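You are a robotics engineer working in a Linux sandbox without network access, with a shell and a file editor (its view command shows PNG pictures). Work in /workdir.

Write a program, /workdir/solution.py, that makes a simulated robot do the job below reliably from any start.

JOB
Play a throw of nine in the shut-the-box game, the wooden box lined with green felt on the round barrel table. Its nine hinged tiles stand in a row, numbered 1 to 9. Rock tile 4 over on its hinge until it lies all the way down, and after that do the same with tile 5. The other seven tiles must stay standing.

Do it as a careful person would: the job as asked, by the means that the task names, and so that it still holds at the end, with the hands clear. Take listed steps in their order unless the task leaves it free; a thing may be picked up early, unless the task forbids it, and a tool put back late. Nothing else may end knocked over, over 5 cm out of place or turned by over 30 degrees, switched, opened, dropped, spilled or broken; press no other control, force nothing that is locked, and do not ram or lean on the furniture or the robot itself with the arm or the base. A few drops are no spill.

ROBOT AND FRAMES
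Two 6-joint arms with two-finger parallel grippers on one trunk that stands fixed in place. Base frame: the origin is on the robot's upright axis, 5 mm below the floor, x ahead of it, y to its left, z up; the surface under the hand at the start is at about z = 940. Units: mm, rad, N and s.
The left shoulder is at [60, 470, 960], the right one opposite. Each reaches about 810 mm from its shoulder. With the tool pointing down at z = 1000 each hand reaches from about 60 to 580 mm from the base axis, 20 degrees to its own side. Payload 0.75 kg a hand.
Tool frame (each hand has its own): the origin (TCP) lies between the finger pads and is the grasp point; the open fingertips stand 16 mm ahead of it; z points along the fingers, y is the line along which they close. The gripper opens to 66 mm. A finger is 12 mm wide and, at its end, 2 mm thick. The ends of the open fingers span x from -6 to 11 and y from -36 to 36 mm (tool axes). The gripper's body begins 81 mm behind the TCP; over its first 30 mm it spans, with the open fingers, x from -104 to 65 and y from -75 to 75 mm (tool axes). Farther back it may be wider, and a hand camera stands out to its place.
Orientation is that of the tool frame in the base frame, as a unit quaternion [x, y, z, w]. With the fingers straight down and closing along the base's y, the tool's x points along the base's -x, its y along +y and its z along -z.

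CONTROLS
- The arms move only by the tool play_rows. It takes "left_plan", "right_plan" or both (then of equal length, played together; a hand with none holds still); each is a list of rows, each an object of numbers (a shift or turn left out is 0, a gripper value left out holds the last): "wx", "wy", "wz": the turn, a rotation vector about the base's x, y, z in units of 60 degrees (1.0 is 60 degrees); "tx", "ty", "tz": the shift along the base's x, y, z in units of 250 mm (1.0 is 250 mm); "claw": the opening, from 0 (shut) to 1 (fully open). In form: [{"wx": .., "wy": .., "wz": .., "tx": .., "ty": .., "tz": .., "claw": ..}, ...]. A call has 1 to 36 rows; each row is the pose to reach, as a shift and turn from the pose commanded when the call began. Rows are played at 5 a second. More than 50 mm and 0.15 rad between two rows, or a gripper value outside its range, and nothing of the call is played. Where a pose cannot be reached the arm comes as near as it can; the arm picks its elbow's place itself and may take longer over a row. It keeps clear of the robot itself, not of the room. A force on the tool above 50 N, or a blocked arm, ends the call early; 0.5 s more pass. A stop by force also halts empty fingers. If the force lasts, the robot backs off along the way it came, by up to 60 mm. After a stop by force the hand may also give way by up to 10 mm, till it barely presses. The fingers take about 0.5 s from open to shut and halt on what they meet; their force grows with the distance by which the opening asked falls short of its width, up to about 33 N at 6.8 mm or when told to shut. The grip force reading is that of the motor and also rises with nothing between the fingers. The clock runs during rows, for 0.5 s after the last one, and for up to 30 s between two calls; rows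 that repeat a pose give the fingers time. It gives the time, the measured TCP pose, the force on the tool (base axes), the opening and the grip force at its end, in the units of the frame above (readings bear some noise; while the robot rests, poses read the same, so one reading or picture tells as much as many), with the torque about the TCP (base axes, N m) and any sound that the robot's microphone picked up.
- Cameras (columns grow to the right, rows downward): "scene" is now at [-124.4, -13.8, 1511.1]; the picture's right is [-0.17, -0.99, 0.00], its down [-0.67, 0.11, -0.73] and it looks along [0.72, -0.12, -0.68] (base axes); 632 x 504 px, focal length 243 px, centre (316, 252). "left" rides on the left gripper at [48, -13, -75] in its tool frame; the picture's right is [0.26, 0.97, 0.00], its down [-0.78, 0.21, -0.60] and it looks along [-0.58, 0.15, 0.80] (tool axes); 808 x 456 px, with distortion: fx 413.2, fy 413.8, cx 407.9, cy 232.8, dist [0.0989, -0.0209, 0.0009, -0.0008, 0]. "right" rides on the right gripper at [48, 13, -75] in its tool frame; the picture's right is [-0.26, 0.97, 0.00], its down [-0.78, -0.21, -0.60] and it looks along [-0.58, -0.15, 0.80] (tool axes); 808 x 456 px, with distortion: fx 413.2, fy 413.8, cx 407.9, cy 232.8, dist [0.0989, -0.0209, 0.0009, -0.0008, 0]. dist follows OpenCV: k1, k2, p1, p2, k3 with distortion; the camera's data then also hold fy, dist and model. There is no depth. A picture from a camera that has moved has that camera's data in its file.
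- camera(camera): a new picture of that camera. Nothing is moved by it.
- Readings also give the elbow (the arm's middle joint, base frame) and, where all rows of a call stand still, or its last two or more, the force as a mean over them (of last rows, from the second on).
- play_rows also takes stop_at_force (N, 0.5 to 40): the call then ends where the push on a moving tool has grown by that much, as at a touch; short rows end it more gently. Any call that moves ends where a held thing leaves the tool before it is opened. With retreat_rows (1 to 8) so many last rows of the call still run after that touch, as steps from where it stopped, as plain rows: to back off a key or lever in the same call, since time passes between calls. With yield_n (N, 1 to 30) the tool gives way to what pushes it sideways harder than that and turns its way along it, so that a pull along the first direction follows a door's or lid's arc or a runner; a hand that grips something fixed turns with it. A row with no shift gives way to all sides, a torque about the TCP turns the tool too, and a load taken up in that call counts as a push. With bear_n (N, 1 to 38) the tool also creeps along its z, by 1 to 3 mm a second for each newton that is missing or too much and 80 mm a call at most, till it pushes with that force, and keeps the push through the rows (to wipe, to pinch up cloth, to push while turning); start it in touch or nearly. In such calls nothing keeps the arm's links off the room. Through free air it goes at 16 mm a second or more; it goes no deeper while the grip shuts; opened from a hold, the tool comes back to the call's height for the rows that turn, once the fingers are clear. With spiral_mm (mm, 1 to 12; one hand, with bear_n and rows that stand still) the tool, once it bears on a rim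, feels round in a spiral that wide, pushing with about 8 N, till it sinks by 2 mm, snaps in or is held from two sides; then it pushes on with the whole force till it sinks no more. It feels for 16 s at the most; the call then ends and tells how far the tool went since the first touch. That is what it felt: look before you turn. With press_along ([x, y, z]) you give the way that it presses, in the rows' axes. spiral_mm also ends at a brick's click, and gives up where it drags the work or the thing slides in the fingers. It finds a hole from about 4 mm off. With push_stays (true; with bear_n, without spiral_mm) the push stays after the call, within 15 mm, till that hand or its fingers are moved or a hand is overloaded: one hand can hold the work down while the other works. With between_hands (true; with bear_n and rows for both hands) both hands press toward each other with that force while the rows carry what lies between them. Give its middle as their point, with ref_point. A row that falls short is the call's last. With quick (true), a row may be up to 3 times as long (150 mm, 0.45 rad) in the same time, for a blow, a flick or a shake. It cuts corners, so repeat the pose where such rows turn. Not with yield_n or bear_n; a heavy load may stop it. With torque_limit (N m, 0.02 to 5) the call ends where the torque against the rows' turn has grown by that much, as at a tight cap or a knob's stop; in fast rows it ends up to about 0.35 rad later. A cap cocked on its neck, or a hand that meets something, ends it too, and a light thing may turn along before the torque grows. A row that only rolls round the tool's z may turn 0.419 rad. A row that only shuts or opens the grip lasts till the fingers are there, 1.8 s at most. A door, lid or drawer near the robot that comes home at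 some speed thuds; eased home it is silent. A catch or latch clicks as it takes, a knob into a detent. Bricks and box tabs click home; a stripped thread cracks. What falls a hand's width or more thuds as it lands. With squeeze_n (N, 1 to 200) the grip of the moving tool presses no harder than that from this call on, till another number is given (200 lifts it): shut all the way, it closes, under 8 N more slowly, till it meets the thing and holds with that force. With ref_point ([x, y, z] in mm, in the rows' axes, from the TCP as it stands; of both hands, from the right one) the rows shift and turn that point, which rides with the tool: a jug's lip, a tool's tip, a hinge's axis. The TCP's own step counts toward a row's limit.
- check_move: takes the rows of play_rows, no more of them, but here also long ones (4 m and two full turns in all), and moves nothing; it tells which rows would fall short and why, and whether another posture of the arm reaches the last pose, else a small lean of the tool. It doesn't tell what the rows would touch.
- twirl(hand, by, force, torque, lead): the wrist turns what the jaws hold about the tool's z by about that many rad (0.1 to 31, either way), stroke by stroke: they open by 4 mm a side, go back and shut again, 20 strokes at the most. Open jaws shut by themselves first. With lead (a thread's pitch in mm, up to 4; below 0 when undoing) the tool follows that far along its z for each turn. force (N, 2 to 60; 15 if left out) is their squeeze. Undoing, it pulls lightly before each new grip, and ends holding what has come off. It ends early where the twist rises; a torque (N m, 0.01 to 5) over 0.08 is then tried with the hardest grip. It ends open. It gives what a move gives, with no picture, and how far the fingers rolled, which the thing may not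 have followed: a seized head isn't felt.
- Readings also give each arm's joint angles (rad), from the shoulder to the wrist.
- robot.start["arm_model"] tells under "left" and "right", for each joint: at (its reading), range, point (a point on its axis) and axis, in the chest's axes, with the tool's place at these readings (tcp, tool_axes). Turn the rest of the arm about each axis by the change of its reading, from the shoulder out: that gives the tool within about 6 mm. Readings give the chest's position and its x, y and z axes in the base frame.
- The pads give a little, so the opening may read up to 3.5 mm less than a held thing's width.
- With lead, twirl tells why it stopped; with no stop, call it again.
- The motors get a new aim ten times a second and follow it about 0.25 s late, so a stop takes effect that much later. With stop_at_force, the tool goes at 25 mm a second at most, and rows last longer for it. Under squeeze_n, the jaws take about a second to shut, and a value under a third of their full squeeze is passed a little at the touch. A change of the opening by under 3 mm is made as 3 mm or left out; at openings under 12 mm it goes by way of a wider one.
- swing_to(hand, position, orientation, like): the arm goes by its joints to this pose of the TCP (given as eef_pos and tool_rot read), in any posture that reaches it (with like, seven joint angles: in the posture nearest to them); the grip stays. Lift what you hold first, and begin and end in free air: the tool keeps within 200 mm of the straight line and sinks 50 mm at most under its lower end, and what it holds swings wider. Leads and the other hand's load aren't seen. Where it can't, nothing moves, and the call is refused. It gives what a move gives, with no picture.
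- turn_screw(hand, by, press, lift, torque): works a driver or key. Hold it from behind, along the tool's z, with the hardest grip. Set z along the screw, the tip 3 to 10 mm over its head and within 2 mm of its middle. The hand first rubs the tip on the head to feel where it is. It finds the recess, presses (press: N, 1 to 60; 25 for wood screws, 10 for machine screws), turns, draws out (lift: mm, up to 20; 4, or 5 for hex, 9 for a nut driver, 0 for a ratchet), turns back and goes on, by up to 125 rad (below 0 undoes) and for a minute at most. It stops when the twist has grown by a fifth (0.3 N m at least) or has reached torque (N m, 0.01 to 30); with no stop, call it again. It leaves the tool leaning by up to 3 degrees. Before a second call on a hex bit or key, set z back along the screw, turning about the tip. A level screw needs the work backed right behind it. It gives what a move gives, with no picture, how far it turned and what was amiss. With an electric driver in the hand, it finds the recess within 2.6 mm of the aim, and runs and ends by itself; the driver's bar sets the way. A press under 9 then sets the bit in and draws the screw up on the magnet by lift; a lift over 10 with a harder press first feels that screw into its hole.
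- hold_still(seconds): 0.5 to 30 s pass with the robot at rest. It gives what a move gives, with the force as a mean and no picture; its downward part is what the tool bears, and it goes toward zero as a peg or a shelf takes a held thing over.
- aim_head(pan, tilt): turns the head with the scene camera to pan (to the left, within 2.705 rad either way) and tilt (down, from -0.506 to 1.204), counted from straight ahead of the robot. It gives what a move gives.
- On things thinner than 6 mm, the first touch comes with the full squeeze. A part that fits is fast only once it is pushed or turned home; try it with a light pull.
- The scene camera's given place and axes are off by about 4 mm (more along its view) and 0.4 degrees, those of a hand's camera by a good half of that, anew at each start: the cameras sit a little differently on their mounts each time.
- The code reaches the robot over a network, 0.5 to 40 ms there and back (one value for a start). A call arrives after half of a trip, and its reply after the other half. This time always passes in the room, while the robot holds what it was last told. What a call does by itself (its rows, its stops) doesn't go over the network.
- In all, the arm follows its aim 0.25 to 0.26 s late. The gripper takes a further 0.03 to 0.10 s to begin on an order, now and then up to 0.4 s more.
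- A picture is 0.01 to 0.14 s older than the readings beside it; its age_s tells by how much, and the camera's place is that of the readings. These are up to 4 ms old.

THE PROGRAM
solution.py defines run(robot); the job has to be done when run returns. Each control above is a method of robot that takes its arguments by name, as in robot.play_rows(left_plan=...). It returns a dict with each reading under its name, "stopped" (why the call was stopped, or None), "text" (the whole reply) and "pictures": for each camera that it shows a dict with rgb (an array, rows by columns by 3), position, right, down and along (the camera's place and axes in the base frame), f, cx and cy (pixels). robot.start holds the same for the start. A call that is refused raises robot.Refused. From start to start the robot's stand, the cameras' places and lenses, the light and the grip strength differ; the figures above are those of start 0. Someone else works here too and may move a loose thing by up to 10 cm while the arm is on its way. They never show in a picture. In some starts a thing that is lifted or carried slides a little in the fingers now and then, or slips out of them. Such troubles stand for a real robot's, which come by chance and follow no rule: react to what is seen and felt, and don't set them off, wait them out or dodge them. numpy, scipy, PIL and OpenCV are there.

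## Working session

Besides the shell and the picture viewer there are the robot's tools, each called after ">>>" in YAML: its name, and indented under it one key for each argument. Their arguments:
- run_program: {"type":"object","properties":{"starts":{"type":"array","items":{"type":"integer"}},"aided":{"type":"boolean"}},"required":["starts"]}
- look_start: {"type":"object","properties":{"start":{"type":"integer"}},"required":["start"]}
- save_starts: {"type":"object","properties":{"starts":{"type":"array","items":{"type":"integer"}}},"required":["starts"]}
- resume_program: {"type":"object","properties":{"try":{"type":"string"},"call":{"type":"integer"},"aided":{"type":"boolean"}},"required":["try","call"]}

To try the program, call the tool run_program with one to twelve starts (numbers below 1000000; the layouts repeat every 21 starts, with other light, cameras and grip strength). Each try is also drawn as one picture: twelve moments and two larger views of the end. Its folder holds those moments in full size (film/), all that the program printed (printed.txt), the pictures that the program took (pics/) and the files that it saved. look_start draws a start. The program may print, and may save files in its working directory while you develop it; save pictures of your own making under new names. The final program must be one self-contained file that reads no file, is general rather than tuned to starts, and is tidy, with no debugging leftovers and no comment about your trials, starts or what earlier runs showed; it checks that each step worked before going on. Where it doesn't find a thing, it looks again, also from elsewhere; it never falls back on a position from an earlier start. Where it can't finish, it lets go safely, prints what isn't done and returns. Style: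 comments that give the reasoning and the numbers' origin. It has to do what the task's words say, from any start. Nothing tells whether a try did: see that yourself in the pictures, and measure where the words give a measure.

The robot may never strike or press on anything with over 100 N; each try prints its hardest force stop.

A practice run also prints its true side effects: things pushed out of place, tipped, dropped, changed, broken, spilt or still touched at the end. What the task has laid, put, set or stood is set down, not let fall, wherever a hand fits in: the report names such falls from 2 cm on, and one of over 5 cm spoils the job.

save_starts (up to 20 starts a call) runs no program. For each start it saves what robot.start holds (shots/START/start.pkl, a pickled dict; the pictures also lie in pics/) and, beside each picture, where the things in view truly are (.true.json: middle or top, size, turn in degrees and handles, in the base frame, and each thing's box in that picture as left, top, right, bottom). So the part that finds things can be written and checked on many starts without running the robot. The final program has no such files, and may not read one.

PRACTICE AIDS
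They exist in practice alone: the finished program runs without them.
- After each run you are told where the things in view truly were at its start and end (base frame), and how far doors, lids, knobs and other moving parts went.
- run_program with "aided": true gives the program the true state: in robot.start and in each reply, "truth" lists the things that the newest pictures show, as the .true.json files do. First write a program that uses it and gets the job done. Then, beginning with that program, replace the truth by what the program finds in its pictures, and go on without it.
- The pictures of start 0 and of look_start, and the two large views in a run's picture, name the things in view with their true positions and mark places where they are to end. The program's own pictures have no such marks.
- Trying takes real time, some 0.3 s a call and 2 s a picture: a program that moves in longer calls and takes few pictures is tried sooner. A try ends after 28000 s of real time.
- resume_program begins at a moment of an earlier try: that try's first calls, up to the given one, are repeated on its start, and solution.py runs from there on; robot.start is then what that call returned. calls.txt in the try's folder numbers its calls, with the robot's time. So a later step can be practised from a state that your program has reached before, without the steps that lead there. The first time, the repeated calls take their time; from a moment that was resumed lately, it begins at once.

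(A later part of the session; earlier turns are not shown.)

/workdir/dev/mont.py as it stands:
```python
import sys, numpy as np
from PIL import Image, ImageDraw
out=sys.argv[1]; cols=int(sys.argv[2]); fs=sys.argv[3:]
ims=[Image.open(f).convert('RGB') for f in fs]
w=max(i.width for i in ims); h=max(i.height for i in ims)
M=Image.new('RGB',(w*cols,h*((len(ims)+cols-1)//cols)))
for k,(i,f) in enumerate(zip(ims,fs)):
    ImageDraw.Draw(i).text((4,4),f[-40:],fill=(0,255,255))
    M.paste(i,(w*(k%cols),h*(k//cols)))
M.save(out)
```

View /workdir/runs/007_start1/film.png

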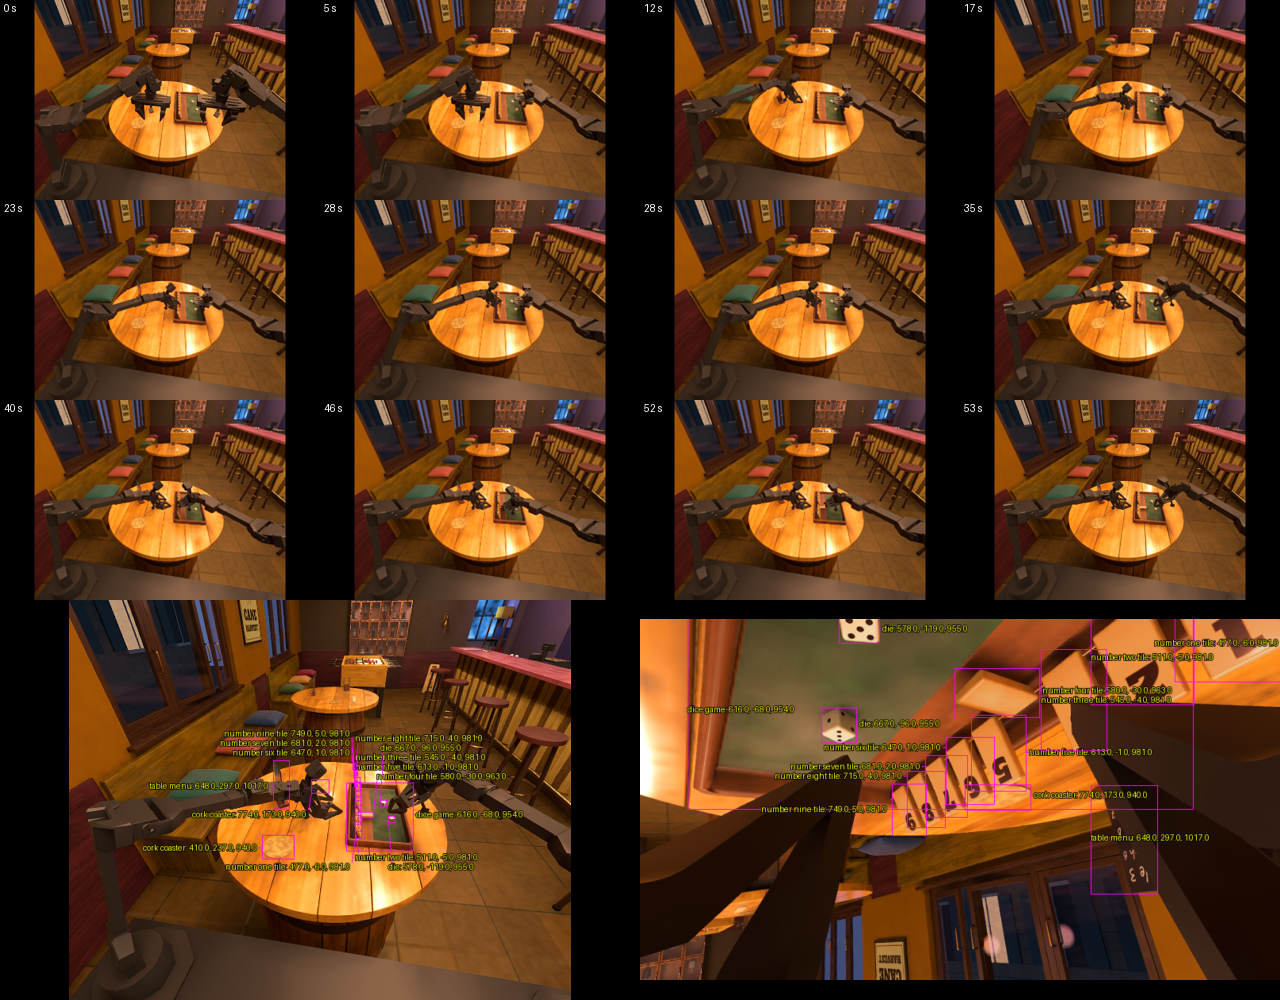

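```bash
cd /workdir; cat runs/007_start1/printed.txt | cut -c1-260; ls runs/007_start1/pics runs/006_start1/pics; python3 dev/mont.py /tmp/m.png 2 $(ls runs/007_start1/pics/*_right.png | head -8)
```

```text
left cmd [ 562.6    7.1 1059.3] err [ -4.9 -16.1 -28.9] rot [ 1.3  2.  -1.3] F [14.9, -12.0, -2.6] stop None q [0.677, 0.648, 0.0, 1.031, 0.639, 0.541, -0.731] []
left cmd [ 512.6   87.1 1069.3] err [ -7.8 -16.3 -18.8] rot [ 0.9  1.7 -1.5] F [17.2, -11.9, 1.4] stop None q [0.609, 0.304, 0.0, 1.532, 0.929, 0.476, -1.073] []
pic 0 left  {'four': 36.9, 'five': -0.0, 'two': -0.0, 'one': -0.0, 'three': 0.2, 'six': -0.0, 'seven': -0.0, 'eight': -0.0, 'nine': -0.0}
right cmd [ 605.1 -175.1  966.9] err [-0.3  0.6 -0.8] rot [ 0.2  0.  -0.4] F [-6.2, -4.7, 2.4] stop None q [0.576, 0.663, 0.0, 0.977, -0.286, 1.054, 0.613] []
right cmd [ 605.1 -175.1 1066.9] err [0.2 2.4 0.1] rot [ 0.6 -0.1 -0.4] F [2.6, 1.5, 5.3] stop None q [0.578, 0.759, 0.0, 0.459, -0.248, 1.457, 0.501] []
right cmd [ 532.3 -129.1 1076.6] err [  4.2   5.  -21.5] rot [-0.6  2.4 -0.4] F [20.1, 12.3, 4.2] stop None q [0.541, 0.436, 0.0, 1.103, 0.302, 1.042, -0.482] []
   tip [-76.1 -45.3 103.2] {'four': 36.9, 'three': 0.2} [([616.0, -68.0, 954.0], 2.0)]
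pic 1 right  {'four': 36.9, 'five': -0.0, 'two': -0.0, 'one': -0.0, 'three': 0.2, 'six': -0.0, 'seven': -0.0, 'eight': -0.0, 'nine': -0.0}
right cmd [ 546.6  -68.5 1049.3] err [-0.7  1.3  0.1] rot [ 0.4  0.5 -0.2] F [3.7, 2.0, 6.6] stop None q [0.677, 0.435, 0.0, 1.234, 0.08, 0.607, -0.093] []
   tip [-60.7  11.4 100.1] {'four': 36.9, 'three': 0.2} [([616.0, -68.0, 954.0], 2.0)]
pic 2 right  {'four': 36.9, 'five': -0.0, 'three': 0.2, 'two': -0.0, 'one': -0.0, 'six': -0.0, 'seven': -0.0, 'eight': -0.0, 'nine': -0.0}
right cmd [ 560.8  -48.  1041.3] err [-1.  -0.1 -4.9] rot [ 0.1  0.7 -0.3] F [-17.2, -14.7, -5.5] stop None q [0.689, 0.531, 0.0, 1.115, 0.059, 0.634, -0.065] []
   tip [-46.1  29.9  87. ] {'four': 36.9, 'three': 0.2} [([616.0, -68.0, 954.0], 2.0)]
pic 3 right  {'four': 36.9, 'five': -0.0, 'three': 0.2, 'two': -0.0, 'one': -0.0, 'six': -0.0, 'seven': -0.0, 'eight': -0.0, 'nine': -0.0}
right cmd [ 578.   -26.1 1030.3] err [-1.3  0.  -6.9] rot [ 0.   0.8 -0.3] F [-19.4, -18.3, -7.1] stop None q [0.702, 0.653, 0.0, 0.946, 0.044, 0.681, -0.044] []
   tip [-28.  51.  76.] [-28.3  51.2  74. ] {'four': 36.9, 'three': 0.2} [([616.0, -68.0, 954.0], 2.0)]
pic 4 right  {'four': 36.9, 'five': -0.0, 'three': 0.2, 'two': -0.0, 'six': -0.0, 'one': -0.0, 'seven': -0.0, 'eight': -0.0, 'nine': -0.0}
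pic 5 left  {'four': 36.9, 'five': -0.0, 'three': 0.2, 'two': -0.0, 'six': -0.0, 'one': -0.0, 'seven': -0.0, 'eight': -0.0, 'nine': -0.0}
right cmd [ 578.4  -27.3 1015.4] err [-1.4  1.3 -2. ] rot [ 0.3  0.6 -0.4] F [5.3, 4.8, 7.9] stop None q [0.702, 0.654, 0.0, 0.981, 0.044, 0.639, -0.044] []
   tip [-28.   50.   59.1] [-28.   51.3  64.1] {'four': 36.9, 'three': 0.2} [([616.0, -68.0, 954.0], 2.0)]
right cmd [ 578.4  -28.7 1010.4] err [-0.5  3.1  0.5] rot [ 0.7  0.2 -0.3] F [11.9, 10.9, 11.6] stop None q [0.702, 0.653, 0.0, 0.997, 0.045, 0.614, -0.045] []
   tip [-28.   50.   59.1] [-27.   51.7  61.7] {'four': 36.9, 'three': 0.2} [([616.0, -68.0, 954.0], 2.0)]
right cmd [ 577.5  -30.5 1007.8] err [0.4 4.6 3.1] rot [ 0.9 -0.5 -0.3] F [17.3, 15.7, 12.8] stop None q [0.702, 0.648, 0.0, 1.012, 0.047, 0.595, -0.052] []
   tip [-28.   50.   59.1] [-26.9  51.5  61.8] {'four': 36.9, 'three': 0.2} [([616.0, -68.0, 954.0], 2.0)]
right cmd [ 576.7  -38.2 1003.3] err [1.5 2.  4.2] rot [ 0.8 -0.6 -0.4] F [16.3, 12.8, 12.8] stop None q [0.688, 0.621, 0.0, 1.07, 0.063, 0.564, -0.077] []
   tip [-28.   43.9  57.4] [-27.   41.1  58.4] {'four': 50.4, 'three': 0.2} [([616.0, -68.0, 954.0], 2.0)]
right cmd [575.8 -41.2 999.8] err [2.7 1.1 5.8] rot [ 0.9 -0.6 -0.4] F [14.6, 11.1, 12.6] stop None q [0.682, 0.613, 0.0, 1.093, 0.07, 0.548, -0.086] []
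   tip [-28.   38.2  54.9] [-26.8  37.3  56.5] {'four': 55.7, 'three': 0.2} [([616.0, -68.0, 954.0], 2.0)]
pic 6 right  {'four': 55.7, 'five': -0.0, 'three': 0.2, 'two': -0.0, 'six': -0.0, 'one': -0.0, 'seven': -0.0, 'eight': -0.0, 'nine': -0.0}
pic 7 left  {'four': 55.7, 'five': -0.0, 'three': 0.2, 'two': -0.0, 'six': -0.0, 'one': -0.0, 'seven': -0.0, 'eight': -0.0, 'nine': -0.0}
right cmd [574.8 -45.7 994.8] err [ 3.2 -1.3  0.8] rot [ 0.5 -0.1 -0.4] F [12.4, 7.3, 8.5] stop None q [0.672, 0.604, 0.0, 1.134, 0.086, 0.527, -0.106] []
   tip [-28.   32.8  51.6] [-27.7  30.3  46.4] {'four': 72.3, 'three': 0.2} [([616.0, -68.0, 954.0], 2.0)]
right cmd [574.6 -48.  996. ] err [-0.3  3.  -4.1] rot [ 0.5  0.4 -0.1] F [12.2, 11.1, 9.1] stop None q [0.675, 0.604, 0.0, 1.145, 0.101, 0.525, -0.117] []
   tip [-28.   28.   47.6] [-31.4  32.5  42.6] {'four': 72.5, 'three': 0.2} [([616.0, -68.0, 954.0], 2.0)]
right cmd [578.3 -56.7 996.4] err [ -3.6   7.6 -10.4] rot [0.4 1.  0.3] F [17.3, 16.5, 6.5] stop None q [0.667, 0.604, 0.0, 1.161, 0.131, 0.52, -0.148] []
   tip [-28.   23.7  43. ] [-31.3  28.4  36.6] {'four': 88.6, 'three': 0.2} [([616.0, -68.0, 954.0], 2.0)]
pic 8 right  {'four': 88.6, 'five': -0.0, 'three': 0.2, 'two': -0.0, 'six': -0.0, 'one': -0.0, 'seven': -0.0, 'eight': -0.0, 'nine': -0.0}
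pic 9 left  {'four': 88.6, 'five': -0.0, 'three': 0.2, 'two': -0.0, 'six': -0.0, 'one': -0.0, 'seven': -0.0, 'eight': -0.0, 'nine': -0.0}
right cmd [582.  -64.8 997.5] err [ -0.9   6.3 -13.3] rot [0.2 1.1 0.1] F [16.7, 15.6, 4.0] stop None q [0.646, 0.602, 0.0, 1.168, 0.154, 0.52, -0.182] []
   tip [-28.   20.2  37.8] [-25.3  18.7  34.8] {'four': 97.6, 'three': 0.2} [([616.0, -68.0, 954.0], 2.0)]
right cmd [579.3 -66.2 994.9] err [ -1.7   3.9 -14.7] rot [-0.1  1.4 -0. ] F [17.4, 13.6, 5.2] stop None q [0.644, 0.588, 0.0, 1.201, 0.159, 0.508, -0.187] []
   tip [-28.   17.4  32.1] [-29.   15.   30.7] {'four': 105.0, 'three': 0.2} [([616.0, -68.0, 954.0], 2.0)]
right cmd [580.3 -65.8 990.4] err [-2.1  3.3 -9.9] rot [0.  1.3 0. ] F [14.1, 11.4, 5.2] stop None q [0.642, 0.588, 0.0, 1.203, 0.162, 0.503, -0.192] []
   tip [-28.   15.4  26.2] [-28.4  14.8  31. ] {'four': 105.0, 'three': 0.2} [([616.0, -68.0, 954.0], 2.0)]
pic 10 right  {'four': 105.0, 'five': -0.0, 'three': 0.2, 'two': -0.0, 'six': -0.0, 'one': -0.0, 'seven': -0.0, 'eight': -0.0, 'nine': -0.0}
pic 11 left  {'four': 105.0, 'five': -0.0, 'three': 0.2, 'two': -0.0, 'six': -0.0, 'one': -0.0, 'seven': -0.0, 'eight': -0.0, 'nine': -0.0}
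right cmd [580.7 -66.3 979.4] err [-0.7  4.4  0.5] rot [0.9 0.  0. ] F [16.2, 13.8, 10.0] stop None q [0.642, 0.586, 0.0, 1.22, 0.178, 0.463, -0.209] []
   tip [-28.   14.3  20. ] [-26.3  15.5  30.7] {'four': 105.0, 'three': 0.2} [([616.0, -68.0, 954.0], 2.0)]
right cmd [579.1 -67.5 968.7] err [ 0.8  5.4 10.9] rot [ 1.5 -0.8 -0.1] F [14.9, 11.7, 12.6] stop None q [0.641, 0.581, 0.0, 1.241, 0.19, 0.428, -0.223] []
   tip [-28.   14.3  20. ] [-26.3  15.4  30.7] {'four': 105.0, 'three': 0.2} [([616.0, -68.0, 954.0], 2.0)]
right cmd [ 579.1  -67.5 1038.7] err [ -1.1   4.  -32.1] rot [-1.1  2.6  0. ] F [-3.2, -2.5, -8.3] stop None q [0.642, 0.581, 0.0, 1.11, 0.133, 0.632, -0.157] []
right cmd [ 532.3 -129.1 1076.6] err [  1.4   3.3 -23.9] rot [-0.7  2.7 -0.5] F [10.8, 7.6, -1.8] stop None q [0.541, 0.428, 0.0, 1.122, 0.304, 1.037, -0.482] []
   tip [-79.  -46.9 100.7] {'four': 105.0, 'three': 0.2} [([616.0, -68.0, 954.0], 2.0)]
pic 12 right  {'four': 105.0, 'five': -0.0, 'two': -0.0, 'one': -0.0, 'three': 0.2, 'six': -0.0, 'seven': -0.0, 'eight': -0.0, 'nine': -0.0}
runs/006_start1/pics:
000_left.json
000_left.png
000_right.json
000_right.png
000_scene.json
000_scene.png
002_right.json
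002_right.png
004_right.json
004_right.png
008_right.json
008_right.png
010_right.json
010_right.png
011_scene.json
011_scene.png
018_left.json
018_left.png
019_right.json
019_right.png
025_left.json
025_left.png
026_right.json
026_right.png
030_left.json
030_left.png
031_right.json
031_right.png
036_left.json
036_left.png
037_right.json
037_right.png

runs/007_start1/pics:
043_left.json
043_left.png
048_right.json
048_right.png
050_right.json
050_right.png
052_right.json
052_right.png
054_right.json
054_right.png
055_left.json
055_left.png
062_right.json
062_right.png
063_left.json
063_left.png
068_right.json
068_right.png
069_left.json
069_left.png
073_right.json
073_right.png
074_left.json
074_left.png
080_right.json
080_right.png
```

View /tmp/m.png

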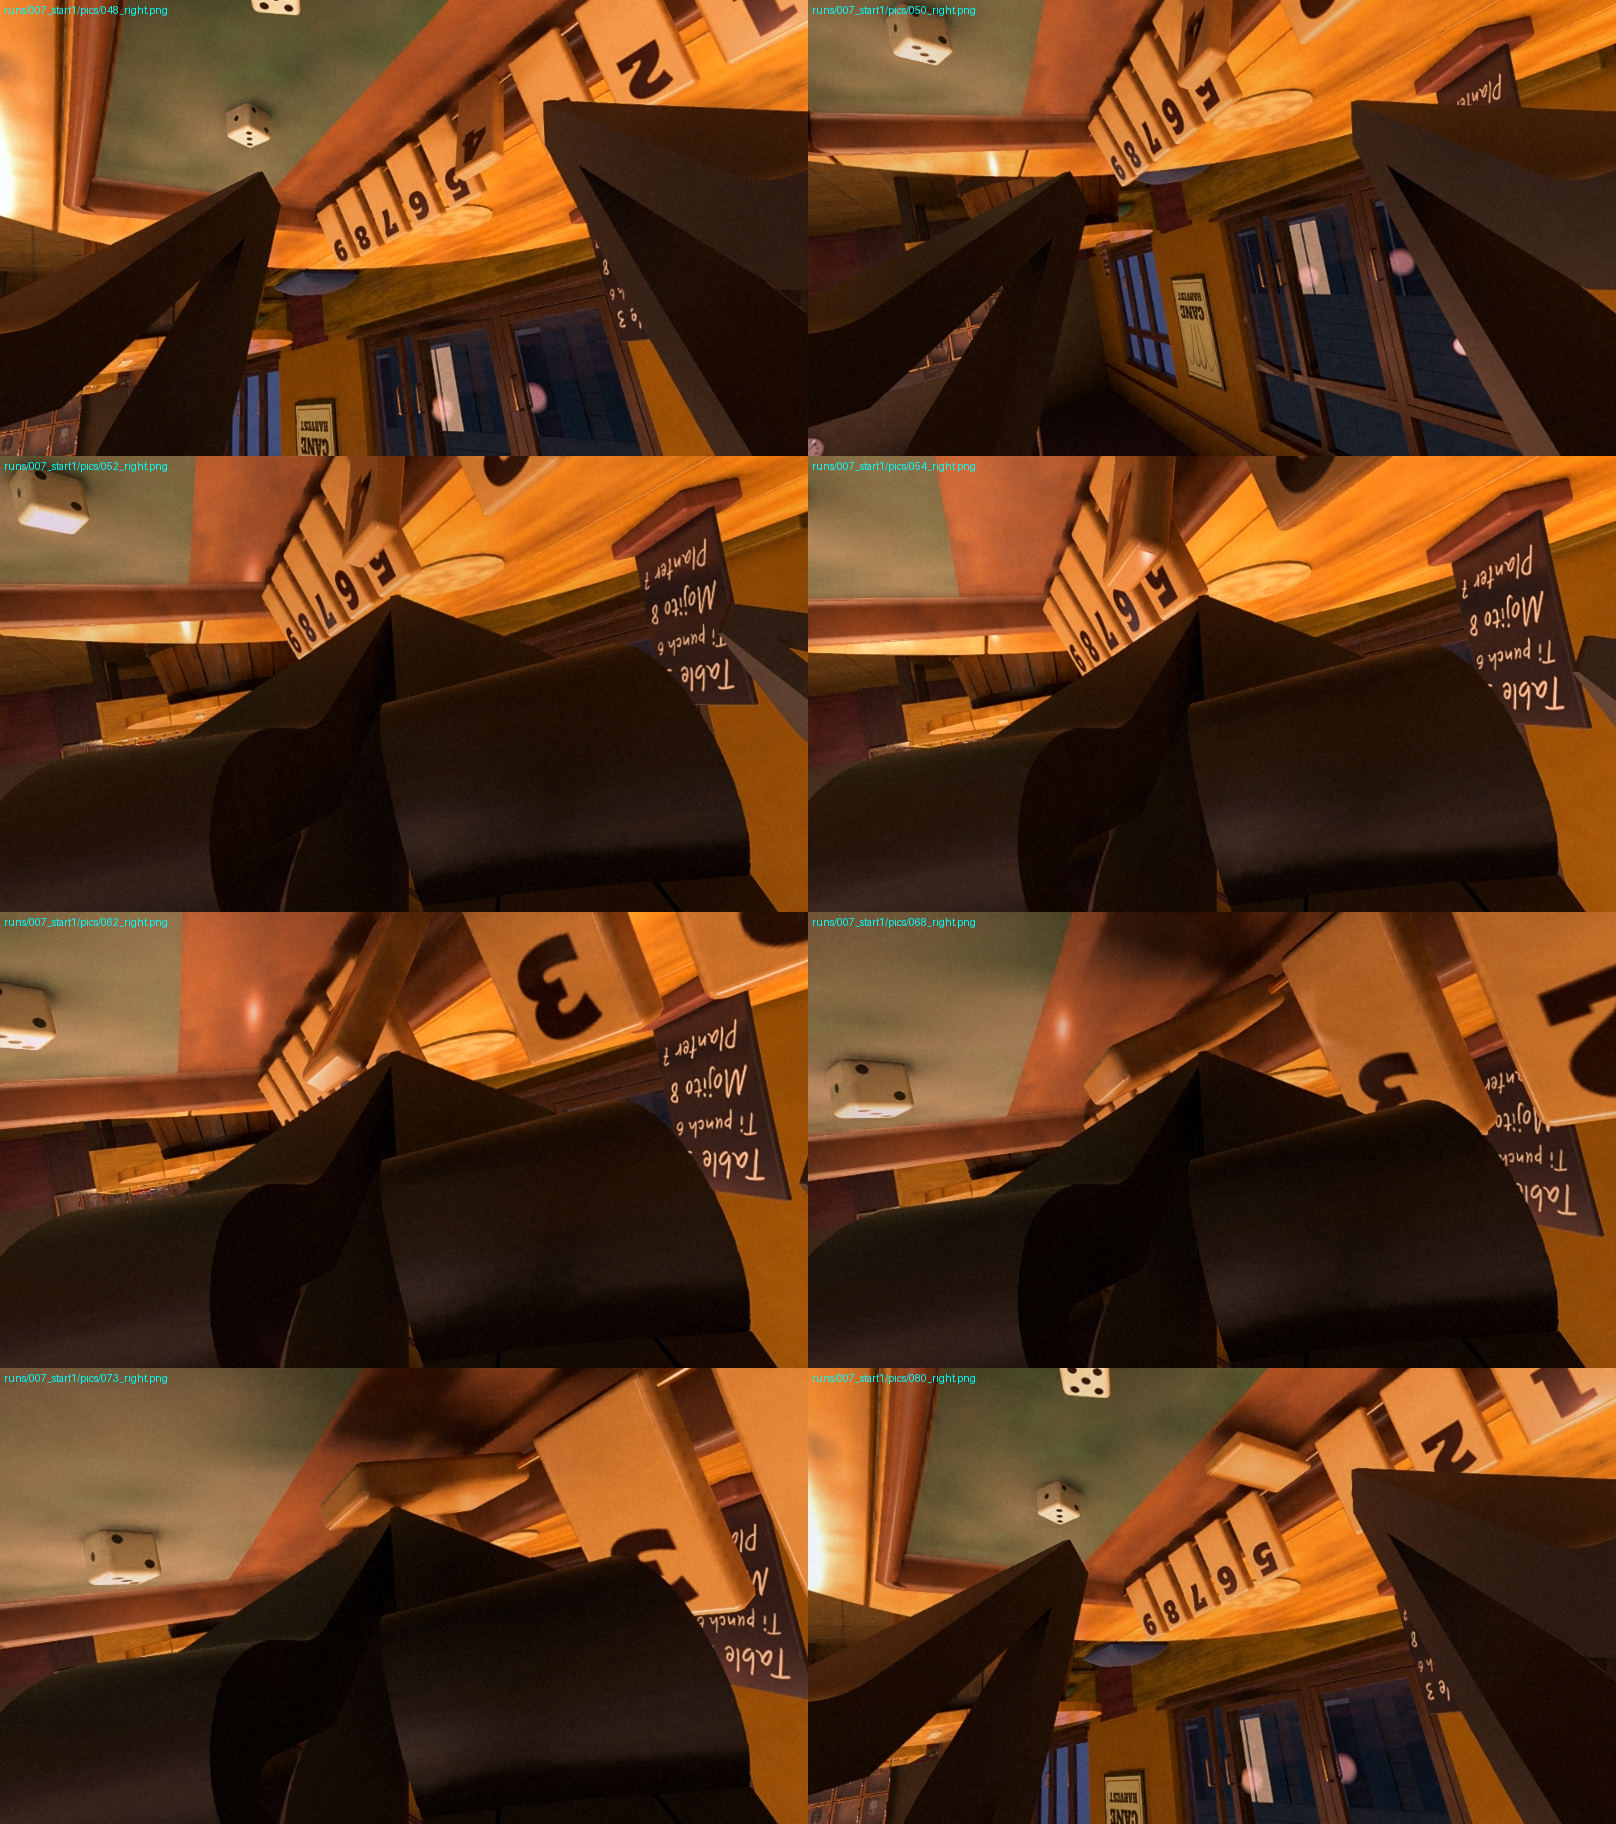

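```bash
cd /workdir; P=runs/006_start1/pics; python3 dev/mont.py /tmp/m2.png 2 $P/002_right.png $P/004_right.png $P/010_right.png $P/018_left.png $P/025_left.png $P/030_left.png $P/036_left.png runs/007_start1/pics/043_left.png; cat runs/006_start1/printed.txt | cut -c1-220
```

```text
[614. -75. 939.] 2.598194147349843
right cmd [ 570.4 -172.1 1052.9] err [-4.3 -0.8 -5.1] rot [0.4 0.8 0.4] F [-19.6, -13.3, -7.1] stop None q [0.618, 0.532, 0.0, 0.925, -0.272, 1.251, 0.595] []
   tip [-44.5 -95.5  94.8] 66.0 {} [([614.0, -75.0, 954.0], 2.0)] [-19.6, -13.3, -7.1] None
pic 0 right  {'four': -0.0, 'five': -0.0, 'three': -0.0, 'two': -0.0, 'one': -0.0, 'six': -0.0, 'seven': -0.0, 'eight': -0.0, 'nine': -0.0}
right cmd [ 600.3 -170.7 1002.9] err [-3.  -2.6 -2.6] rot [0.1 0.7 0.5] F [-21.1, -13.4, -5.7] stop None q [0.585, 0.642, 0.0, 0.895, -0.271, 1.166, 0.583] []
   tip [-13.3 -97.3  47.4] 66.0 {} [([614.0, -75.0, 954.0], 2.0)] [-21.1, -13.4, -5.7] None
pic 1 right  {'four': -0.0, 'five': -0.0, 'three': -0.0, 'six': -0.0, 'two': -0.0, 'seven': -0.0, 'one': -0.0, 'eight': -0.0, 'nine': -0.0}
right cmd [ 600.3 -170.7 1002.9] err [-3.  -2.6 -2.7] rot [0.1 0.7 0.5] F [-17.0, -10.8, -3.7] stop None q [0.585, 0.642, 0.0, 0.895, -0.271, 1.166, 0.583] []
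   tip [-13.3 -97.3  47.3] 33.0 {} [([614.0, -75.0, 954.0], 2.0)] [-17.0, -10.8, -3.7] None
right cmd [ 605.3 -170.5  964.9] err [-1.9 -0.9  2.6] rot [ 0.6 -0.1  0.6] F [5.0, 3.7, 6.0] stop None q [0.581, 0.661, 0.0, 0.977, -0.283, 1.054, 0.611] []
   tip [ -6.9 -95.6  14.7] 33.0 {} [([614.0, -75.0, 954.0], 2.0)] [5.0, 3.7, 6.0] None
pic 2 right  {'four': -0.0, 'five': -0.0, 'three': -0.0, 'six': -0.0, 'two': -0.0, 'seven': -0.0, 'one': -0.0, 'eight': -0.0, 'nine': -0.0}
right cmd [ 605.3 -170.5  964.9] err [-0.6 -3.5  2.4] rot [ 0.4 -0.1  0.6] F [-10.4, -7.5, -0.8] stop None q [0.576, 0.661, 0.0, 0.977, -0.284, 1.054, 0.607] []
   tip [ -5.7 -98.3  14.5] 9.8 {} [([616.0, -67.0, 954.0], 2.0)] [-10.4, -7.5, -0.8] None
pic 3 right  {'four': -0.0, 'five': -0.0, 'three': -0.0, 'six': -0.0, 'two': -0.0, 'seven': -0.0, 'one': -0.0, 'eight': -0.0, 'nine': -0.0}
pic 4 scene  {'four': -0.0, 'five': -0.0, 'three': -0.0, 'six': -0.0, 'two': -0.0, 'seven': -0.0, 'one': -0.0, 'eight': -0.0, 'nine': -0.0}
left cmd [ 519.5  120.8 1070.3] err [-4.3  2.4 -2. ] rot [ 0.1  1.4 -0.9] F [-16.7, 9.2, -5.0] stop None q [0.531, 0.307, 0.0, 1.319, 0.468, 0.871, -0.675] []
   tip [-84.6 192.6 117.8] 66.0 {} [([616.0, -67.0, 954.0], 2.0)] [-10.6, -8.0, 1.0] None
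left cmd [ 539.3   94.1 1021.5] err [-2.7  1.5  5.5] rot [-0.4  0.4 -1.5] F [2.9, -2.3, 6.5] stop None q [0.52, 0.367, 0.0, 1.539, 1.166, 0.501, -1.37] []
   tip [-63.  161.4  80.5] 0.0 {} [([616.0, -67.0, 954.0], 2.0)] [-11.5, -7.9, -0.1] None
left cmd [ 555.7   64.8 1011.5] err [-2.6  5.5 -2.1] rot [-0.1  1.  -1. ] F [-16.8, 11.5, -0.2] stop None q [0.552, 0.475, 0.0, 1.419, 1.105, 0.482, -1.286] []
   tip [-47.7 135.5  62.8] 0.0 {} [([616.0, -67.0, 954.0], 2.0)] [-11.0, -6.9, 0.3] None
left cmd [ 566.    35.2 1009.5] err [-2.4  3.9 -3.1] rot [ 0.1  1.2 -1.2] F [-17.0, 12.8, 0.1] stop None q [0.593, 0.565, 0.0, 1.272, 0.981, 0.475, -1.134] []
   tip [-38.6 103.8  59.7] 0.0 {} [([616.0, -67.0, 954.0], 2.0)] [-10.3, -7.3, 1.5] None
left cmd [ 566.5   25.3 1009.5] err [-2.4  3.6 -4.4] rot [ 0.1  1.2 -1.2] F [-17.0, 11.9, 1.0] stop None q [0.609, 0.59, 0.0, 1.234, 0.946, 0.471, -1.091] []
   tip [-38.6  93.6  58.4] 0.0 {} [([616.0, -67.0, 954.0], 2.0)] [-11.6, -8.4, 1.2] None
pic 5 left  {'four': -0.0, 'five': -0.0, 'three': -0.0, 'two': -0.0, 'six': -0.0, 'one': -0.0, 'seven': -0.0, 'eight': -0.0, 'nine': -0.0}
pic 6 right  {'four': -0.0, 'five': -0.0, 'three': -0.0, 'two': -0.0, 'six': -0.0, 'one': -0.0, 'seven': -0.0, 'eight': -0.0, 'nine': -0.0}
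left cmd [ 566.7   20.3 1009.5] err [-2.2  4.5 -4.9] rot [ 0.1  1.1 -1.3] F [-18.2, 13.6, 0.0] stop None q [0.614, 0.599, 0.0, 1.218, 0.929, 0.469, -1.07] []
   tip [-38.4  89.5  57.9] 0.0 {} [([616.0, -67.0, 954.0], 2.0)] [-11.0, -8.0, -0.5] None
left cmd [ 566.9   15.3 1009.5] err [-1.3  5.8 -5.2] rot [ 0.2  1.2 -1.1] F [-17.7, 13.9, -0.4] stop None q [0.621, 0.611, 0.0, 1.197, 0.908, 0.469, -1.045] []
   tip [-37.4  85.8  57.6] 0.0 {} [([616.0, -67.0, 954.0], 2.0)] [-11.7, -8.5, -0.7] None
left cmd [ 567.2   10.3 1009.5] err [ 0.8  9.9 -7.4] rot [ 0.4  1.3 -0.7] F [-17.9, 16.5, -0.6] stop None q [0.621, 0.621, 0.0, 1.185, 0.887, 0.468, -1.023] []
   tip [-35.   84.8  55.3] 0.0 {'four': 0.1} [([616.0, -67.0, 954.0], 2.0)] [-11.7, -8.3, 0.6] None
left cmd [ 567.4    5.3 1009.5] err [ 2.  10.7 -6.3] rot [ 0.5  1.1 -0.6] F [-19.4, 16.8, -1.6] stop None q [0.628, 0.634, 0.0, 1.161, 0.86, 0.468, -0.993] []
   tip [-33.8  80.6  56.4] 0.0 {'four': 6.2} [([616.0, -67.0, 954.0], 2.0)] [-11.0, -8.6, 0.6] None
pic 7 left  {'four': 6.2, 'five': -0.0, 'three': -0.0, 'two': -0.0, 'six': -0.0, 'one': -0.0, 'seven': -0.0, 'eight': -0.0, 'nine': -0.0}
pic 8 right  {'four': 6.2, 'five': -0.0, 'three': -0.0, 'two': -0.0, 'six': -0.0, 'one': -0.0, 'seven': -0.0, 'eight': -0.0, 'nine': -0.0}
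left cmd [ 567.6    0.3 1009.5] err [ 2.7 11.4 -5. ] rot [ 0.5  1.  -0.4] F [-19.0, 17.7, -1.2] stop None q [0.634, 0.644, 0.0, 1.14, 0.84, 0.468, -0.969] []
   tip [-33.   76.3  57.8] 0.0 {'four': 12.3} [([616.0, -67.0, 954.0], 2.0)] [-10.8, -8.2, 0.5] None
left cmd [ 567.8   -4.7 1009.5] err [ 2.5 11.2 -5.5] rot [ 0.3  1.1 -0.5] F [-18.1, 17.7, -0.7] stop None q [0.641, 0.656, 0.0, 1.119, 0.82, 0.468, -0.942] []
   tip [-33.3  71.1  57.3] 0.0 {'four': 19.4} [([616.0, -67.0, 954.0], 2.0)] [-12.0, -8.3, 0.2] None
left cmd [ 568.1   -9.7 1009.5] err [ 4.6 13.1 -5. ] rot [ 0.3  0.9 -0.2] F [-18.6, 18.5, 0.2] stop None q [0.646, 0.67, 0.0, 1.093, 0.796, 0.469, -0.915] []
   tip [-30.9  67.9  57.8] 0.0 {'four': 24.4} [([616.0, -67.0, 954.0], 2.0)] [-11.8, -9.2, 0.7] None
pic 9 left  {'four': 24.4, 'five': -0.0, 'three': 0.0, 'two': -0.0, 'six': -0.0, 'one': -0.0, 'seven': -0.0, 'eight': -0.0, 'nine': -0.0}
pic 10 right  {'four': 24.4, 'five': -0.0, 'three': 0.0, 'two': -0.0, 'six': -0.0, 'one': -0.0, 'seven': -0.0, 'eight': -0.0, 'nine': -0.0}
left cmd [ 568.3  -14.7 1009.5] err [ 7.8 15.3 -3.7] rot [0.3 0.7 0. ] F [-19.8, 19.8, -1.8] stop None q [0.648, 0.684, 0.0, 1.066, 0.77, 0.469, -0.887] []
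   tip [-27.6  65.   59.1] 0.0 {'four': 27.6} [([616.0, -67.0, 954.0], 2.0)] [-12.6, -8.2, 0.2] None
left cmd [ 568.5  -19.7 1009.5] err [ 9.6 18.  -2.7] rot [0.3 0.5 0.4] F [-19.8, 20.9, -0.6] stop None q [0.651, 0.695, 0.0, 1.045, 0.749, 0.469, -0.864] []
   tip [-25.6  62.6  60.2] 0.0 {'four': 29.9, 'three': 0.1} [([616.0, -67.0, 954.0], 2.0)] [-11.7, -8.0, 0.8] None
left cmd [ 568.7  -24.7 1009.5] err [ 8.8 17.  -0.3] rot [0.  0.3 0.4] F [-20.6, 20.8, 0.1] stop None q [0.66, 0.705, 0.0, 1.019, 0.726, 0.471, -0.834] []
   tip [-26.4  56.6  62.6] 0.0 {'four': 36.3, 'three': 0.1} [([616.0, -68.0, 954.0], 2.0)] [-11.7, -8.7, 0.6] None
pic 11 left  {'four': 36.3, 'five': -0.0, 'three': 0.1, 'two': -0.0, 'six': -0.0, 'one': -0.0, 'seven': -0.0, 'eight': -0.0, 'nine': -0.0}
pic 12 right  {'four': 36.3, 'five': -0.0, 'three': 0.1, 'two': -0.0, 'six': -0.0, 'one': -0.0, 'seven': -0.0, 'eight': -0.0, 'nine': -0.0}
```

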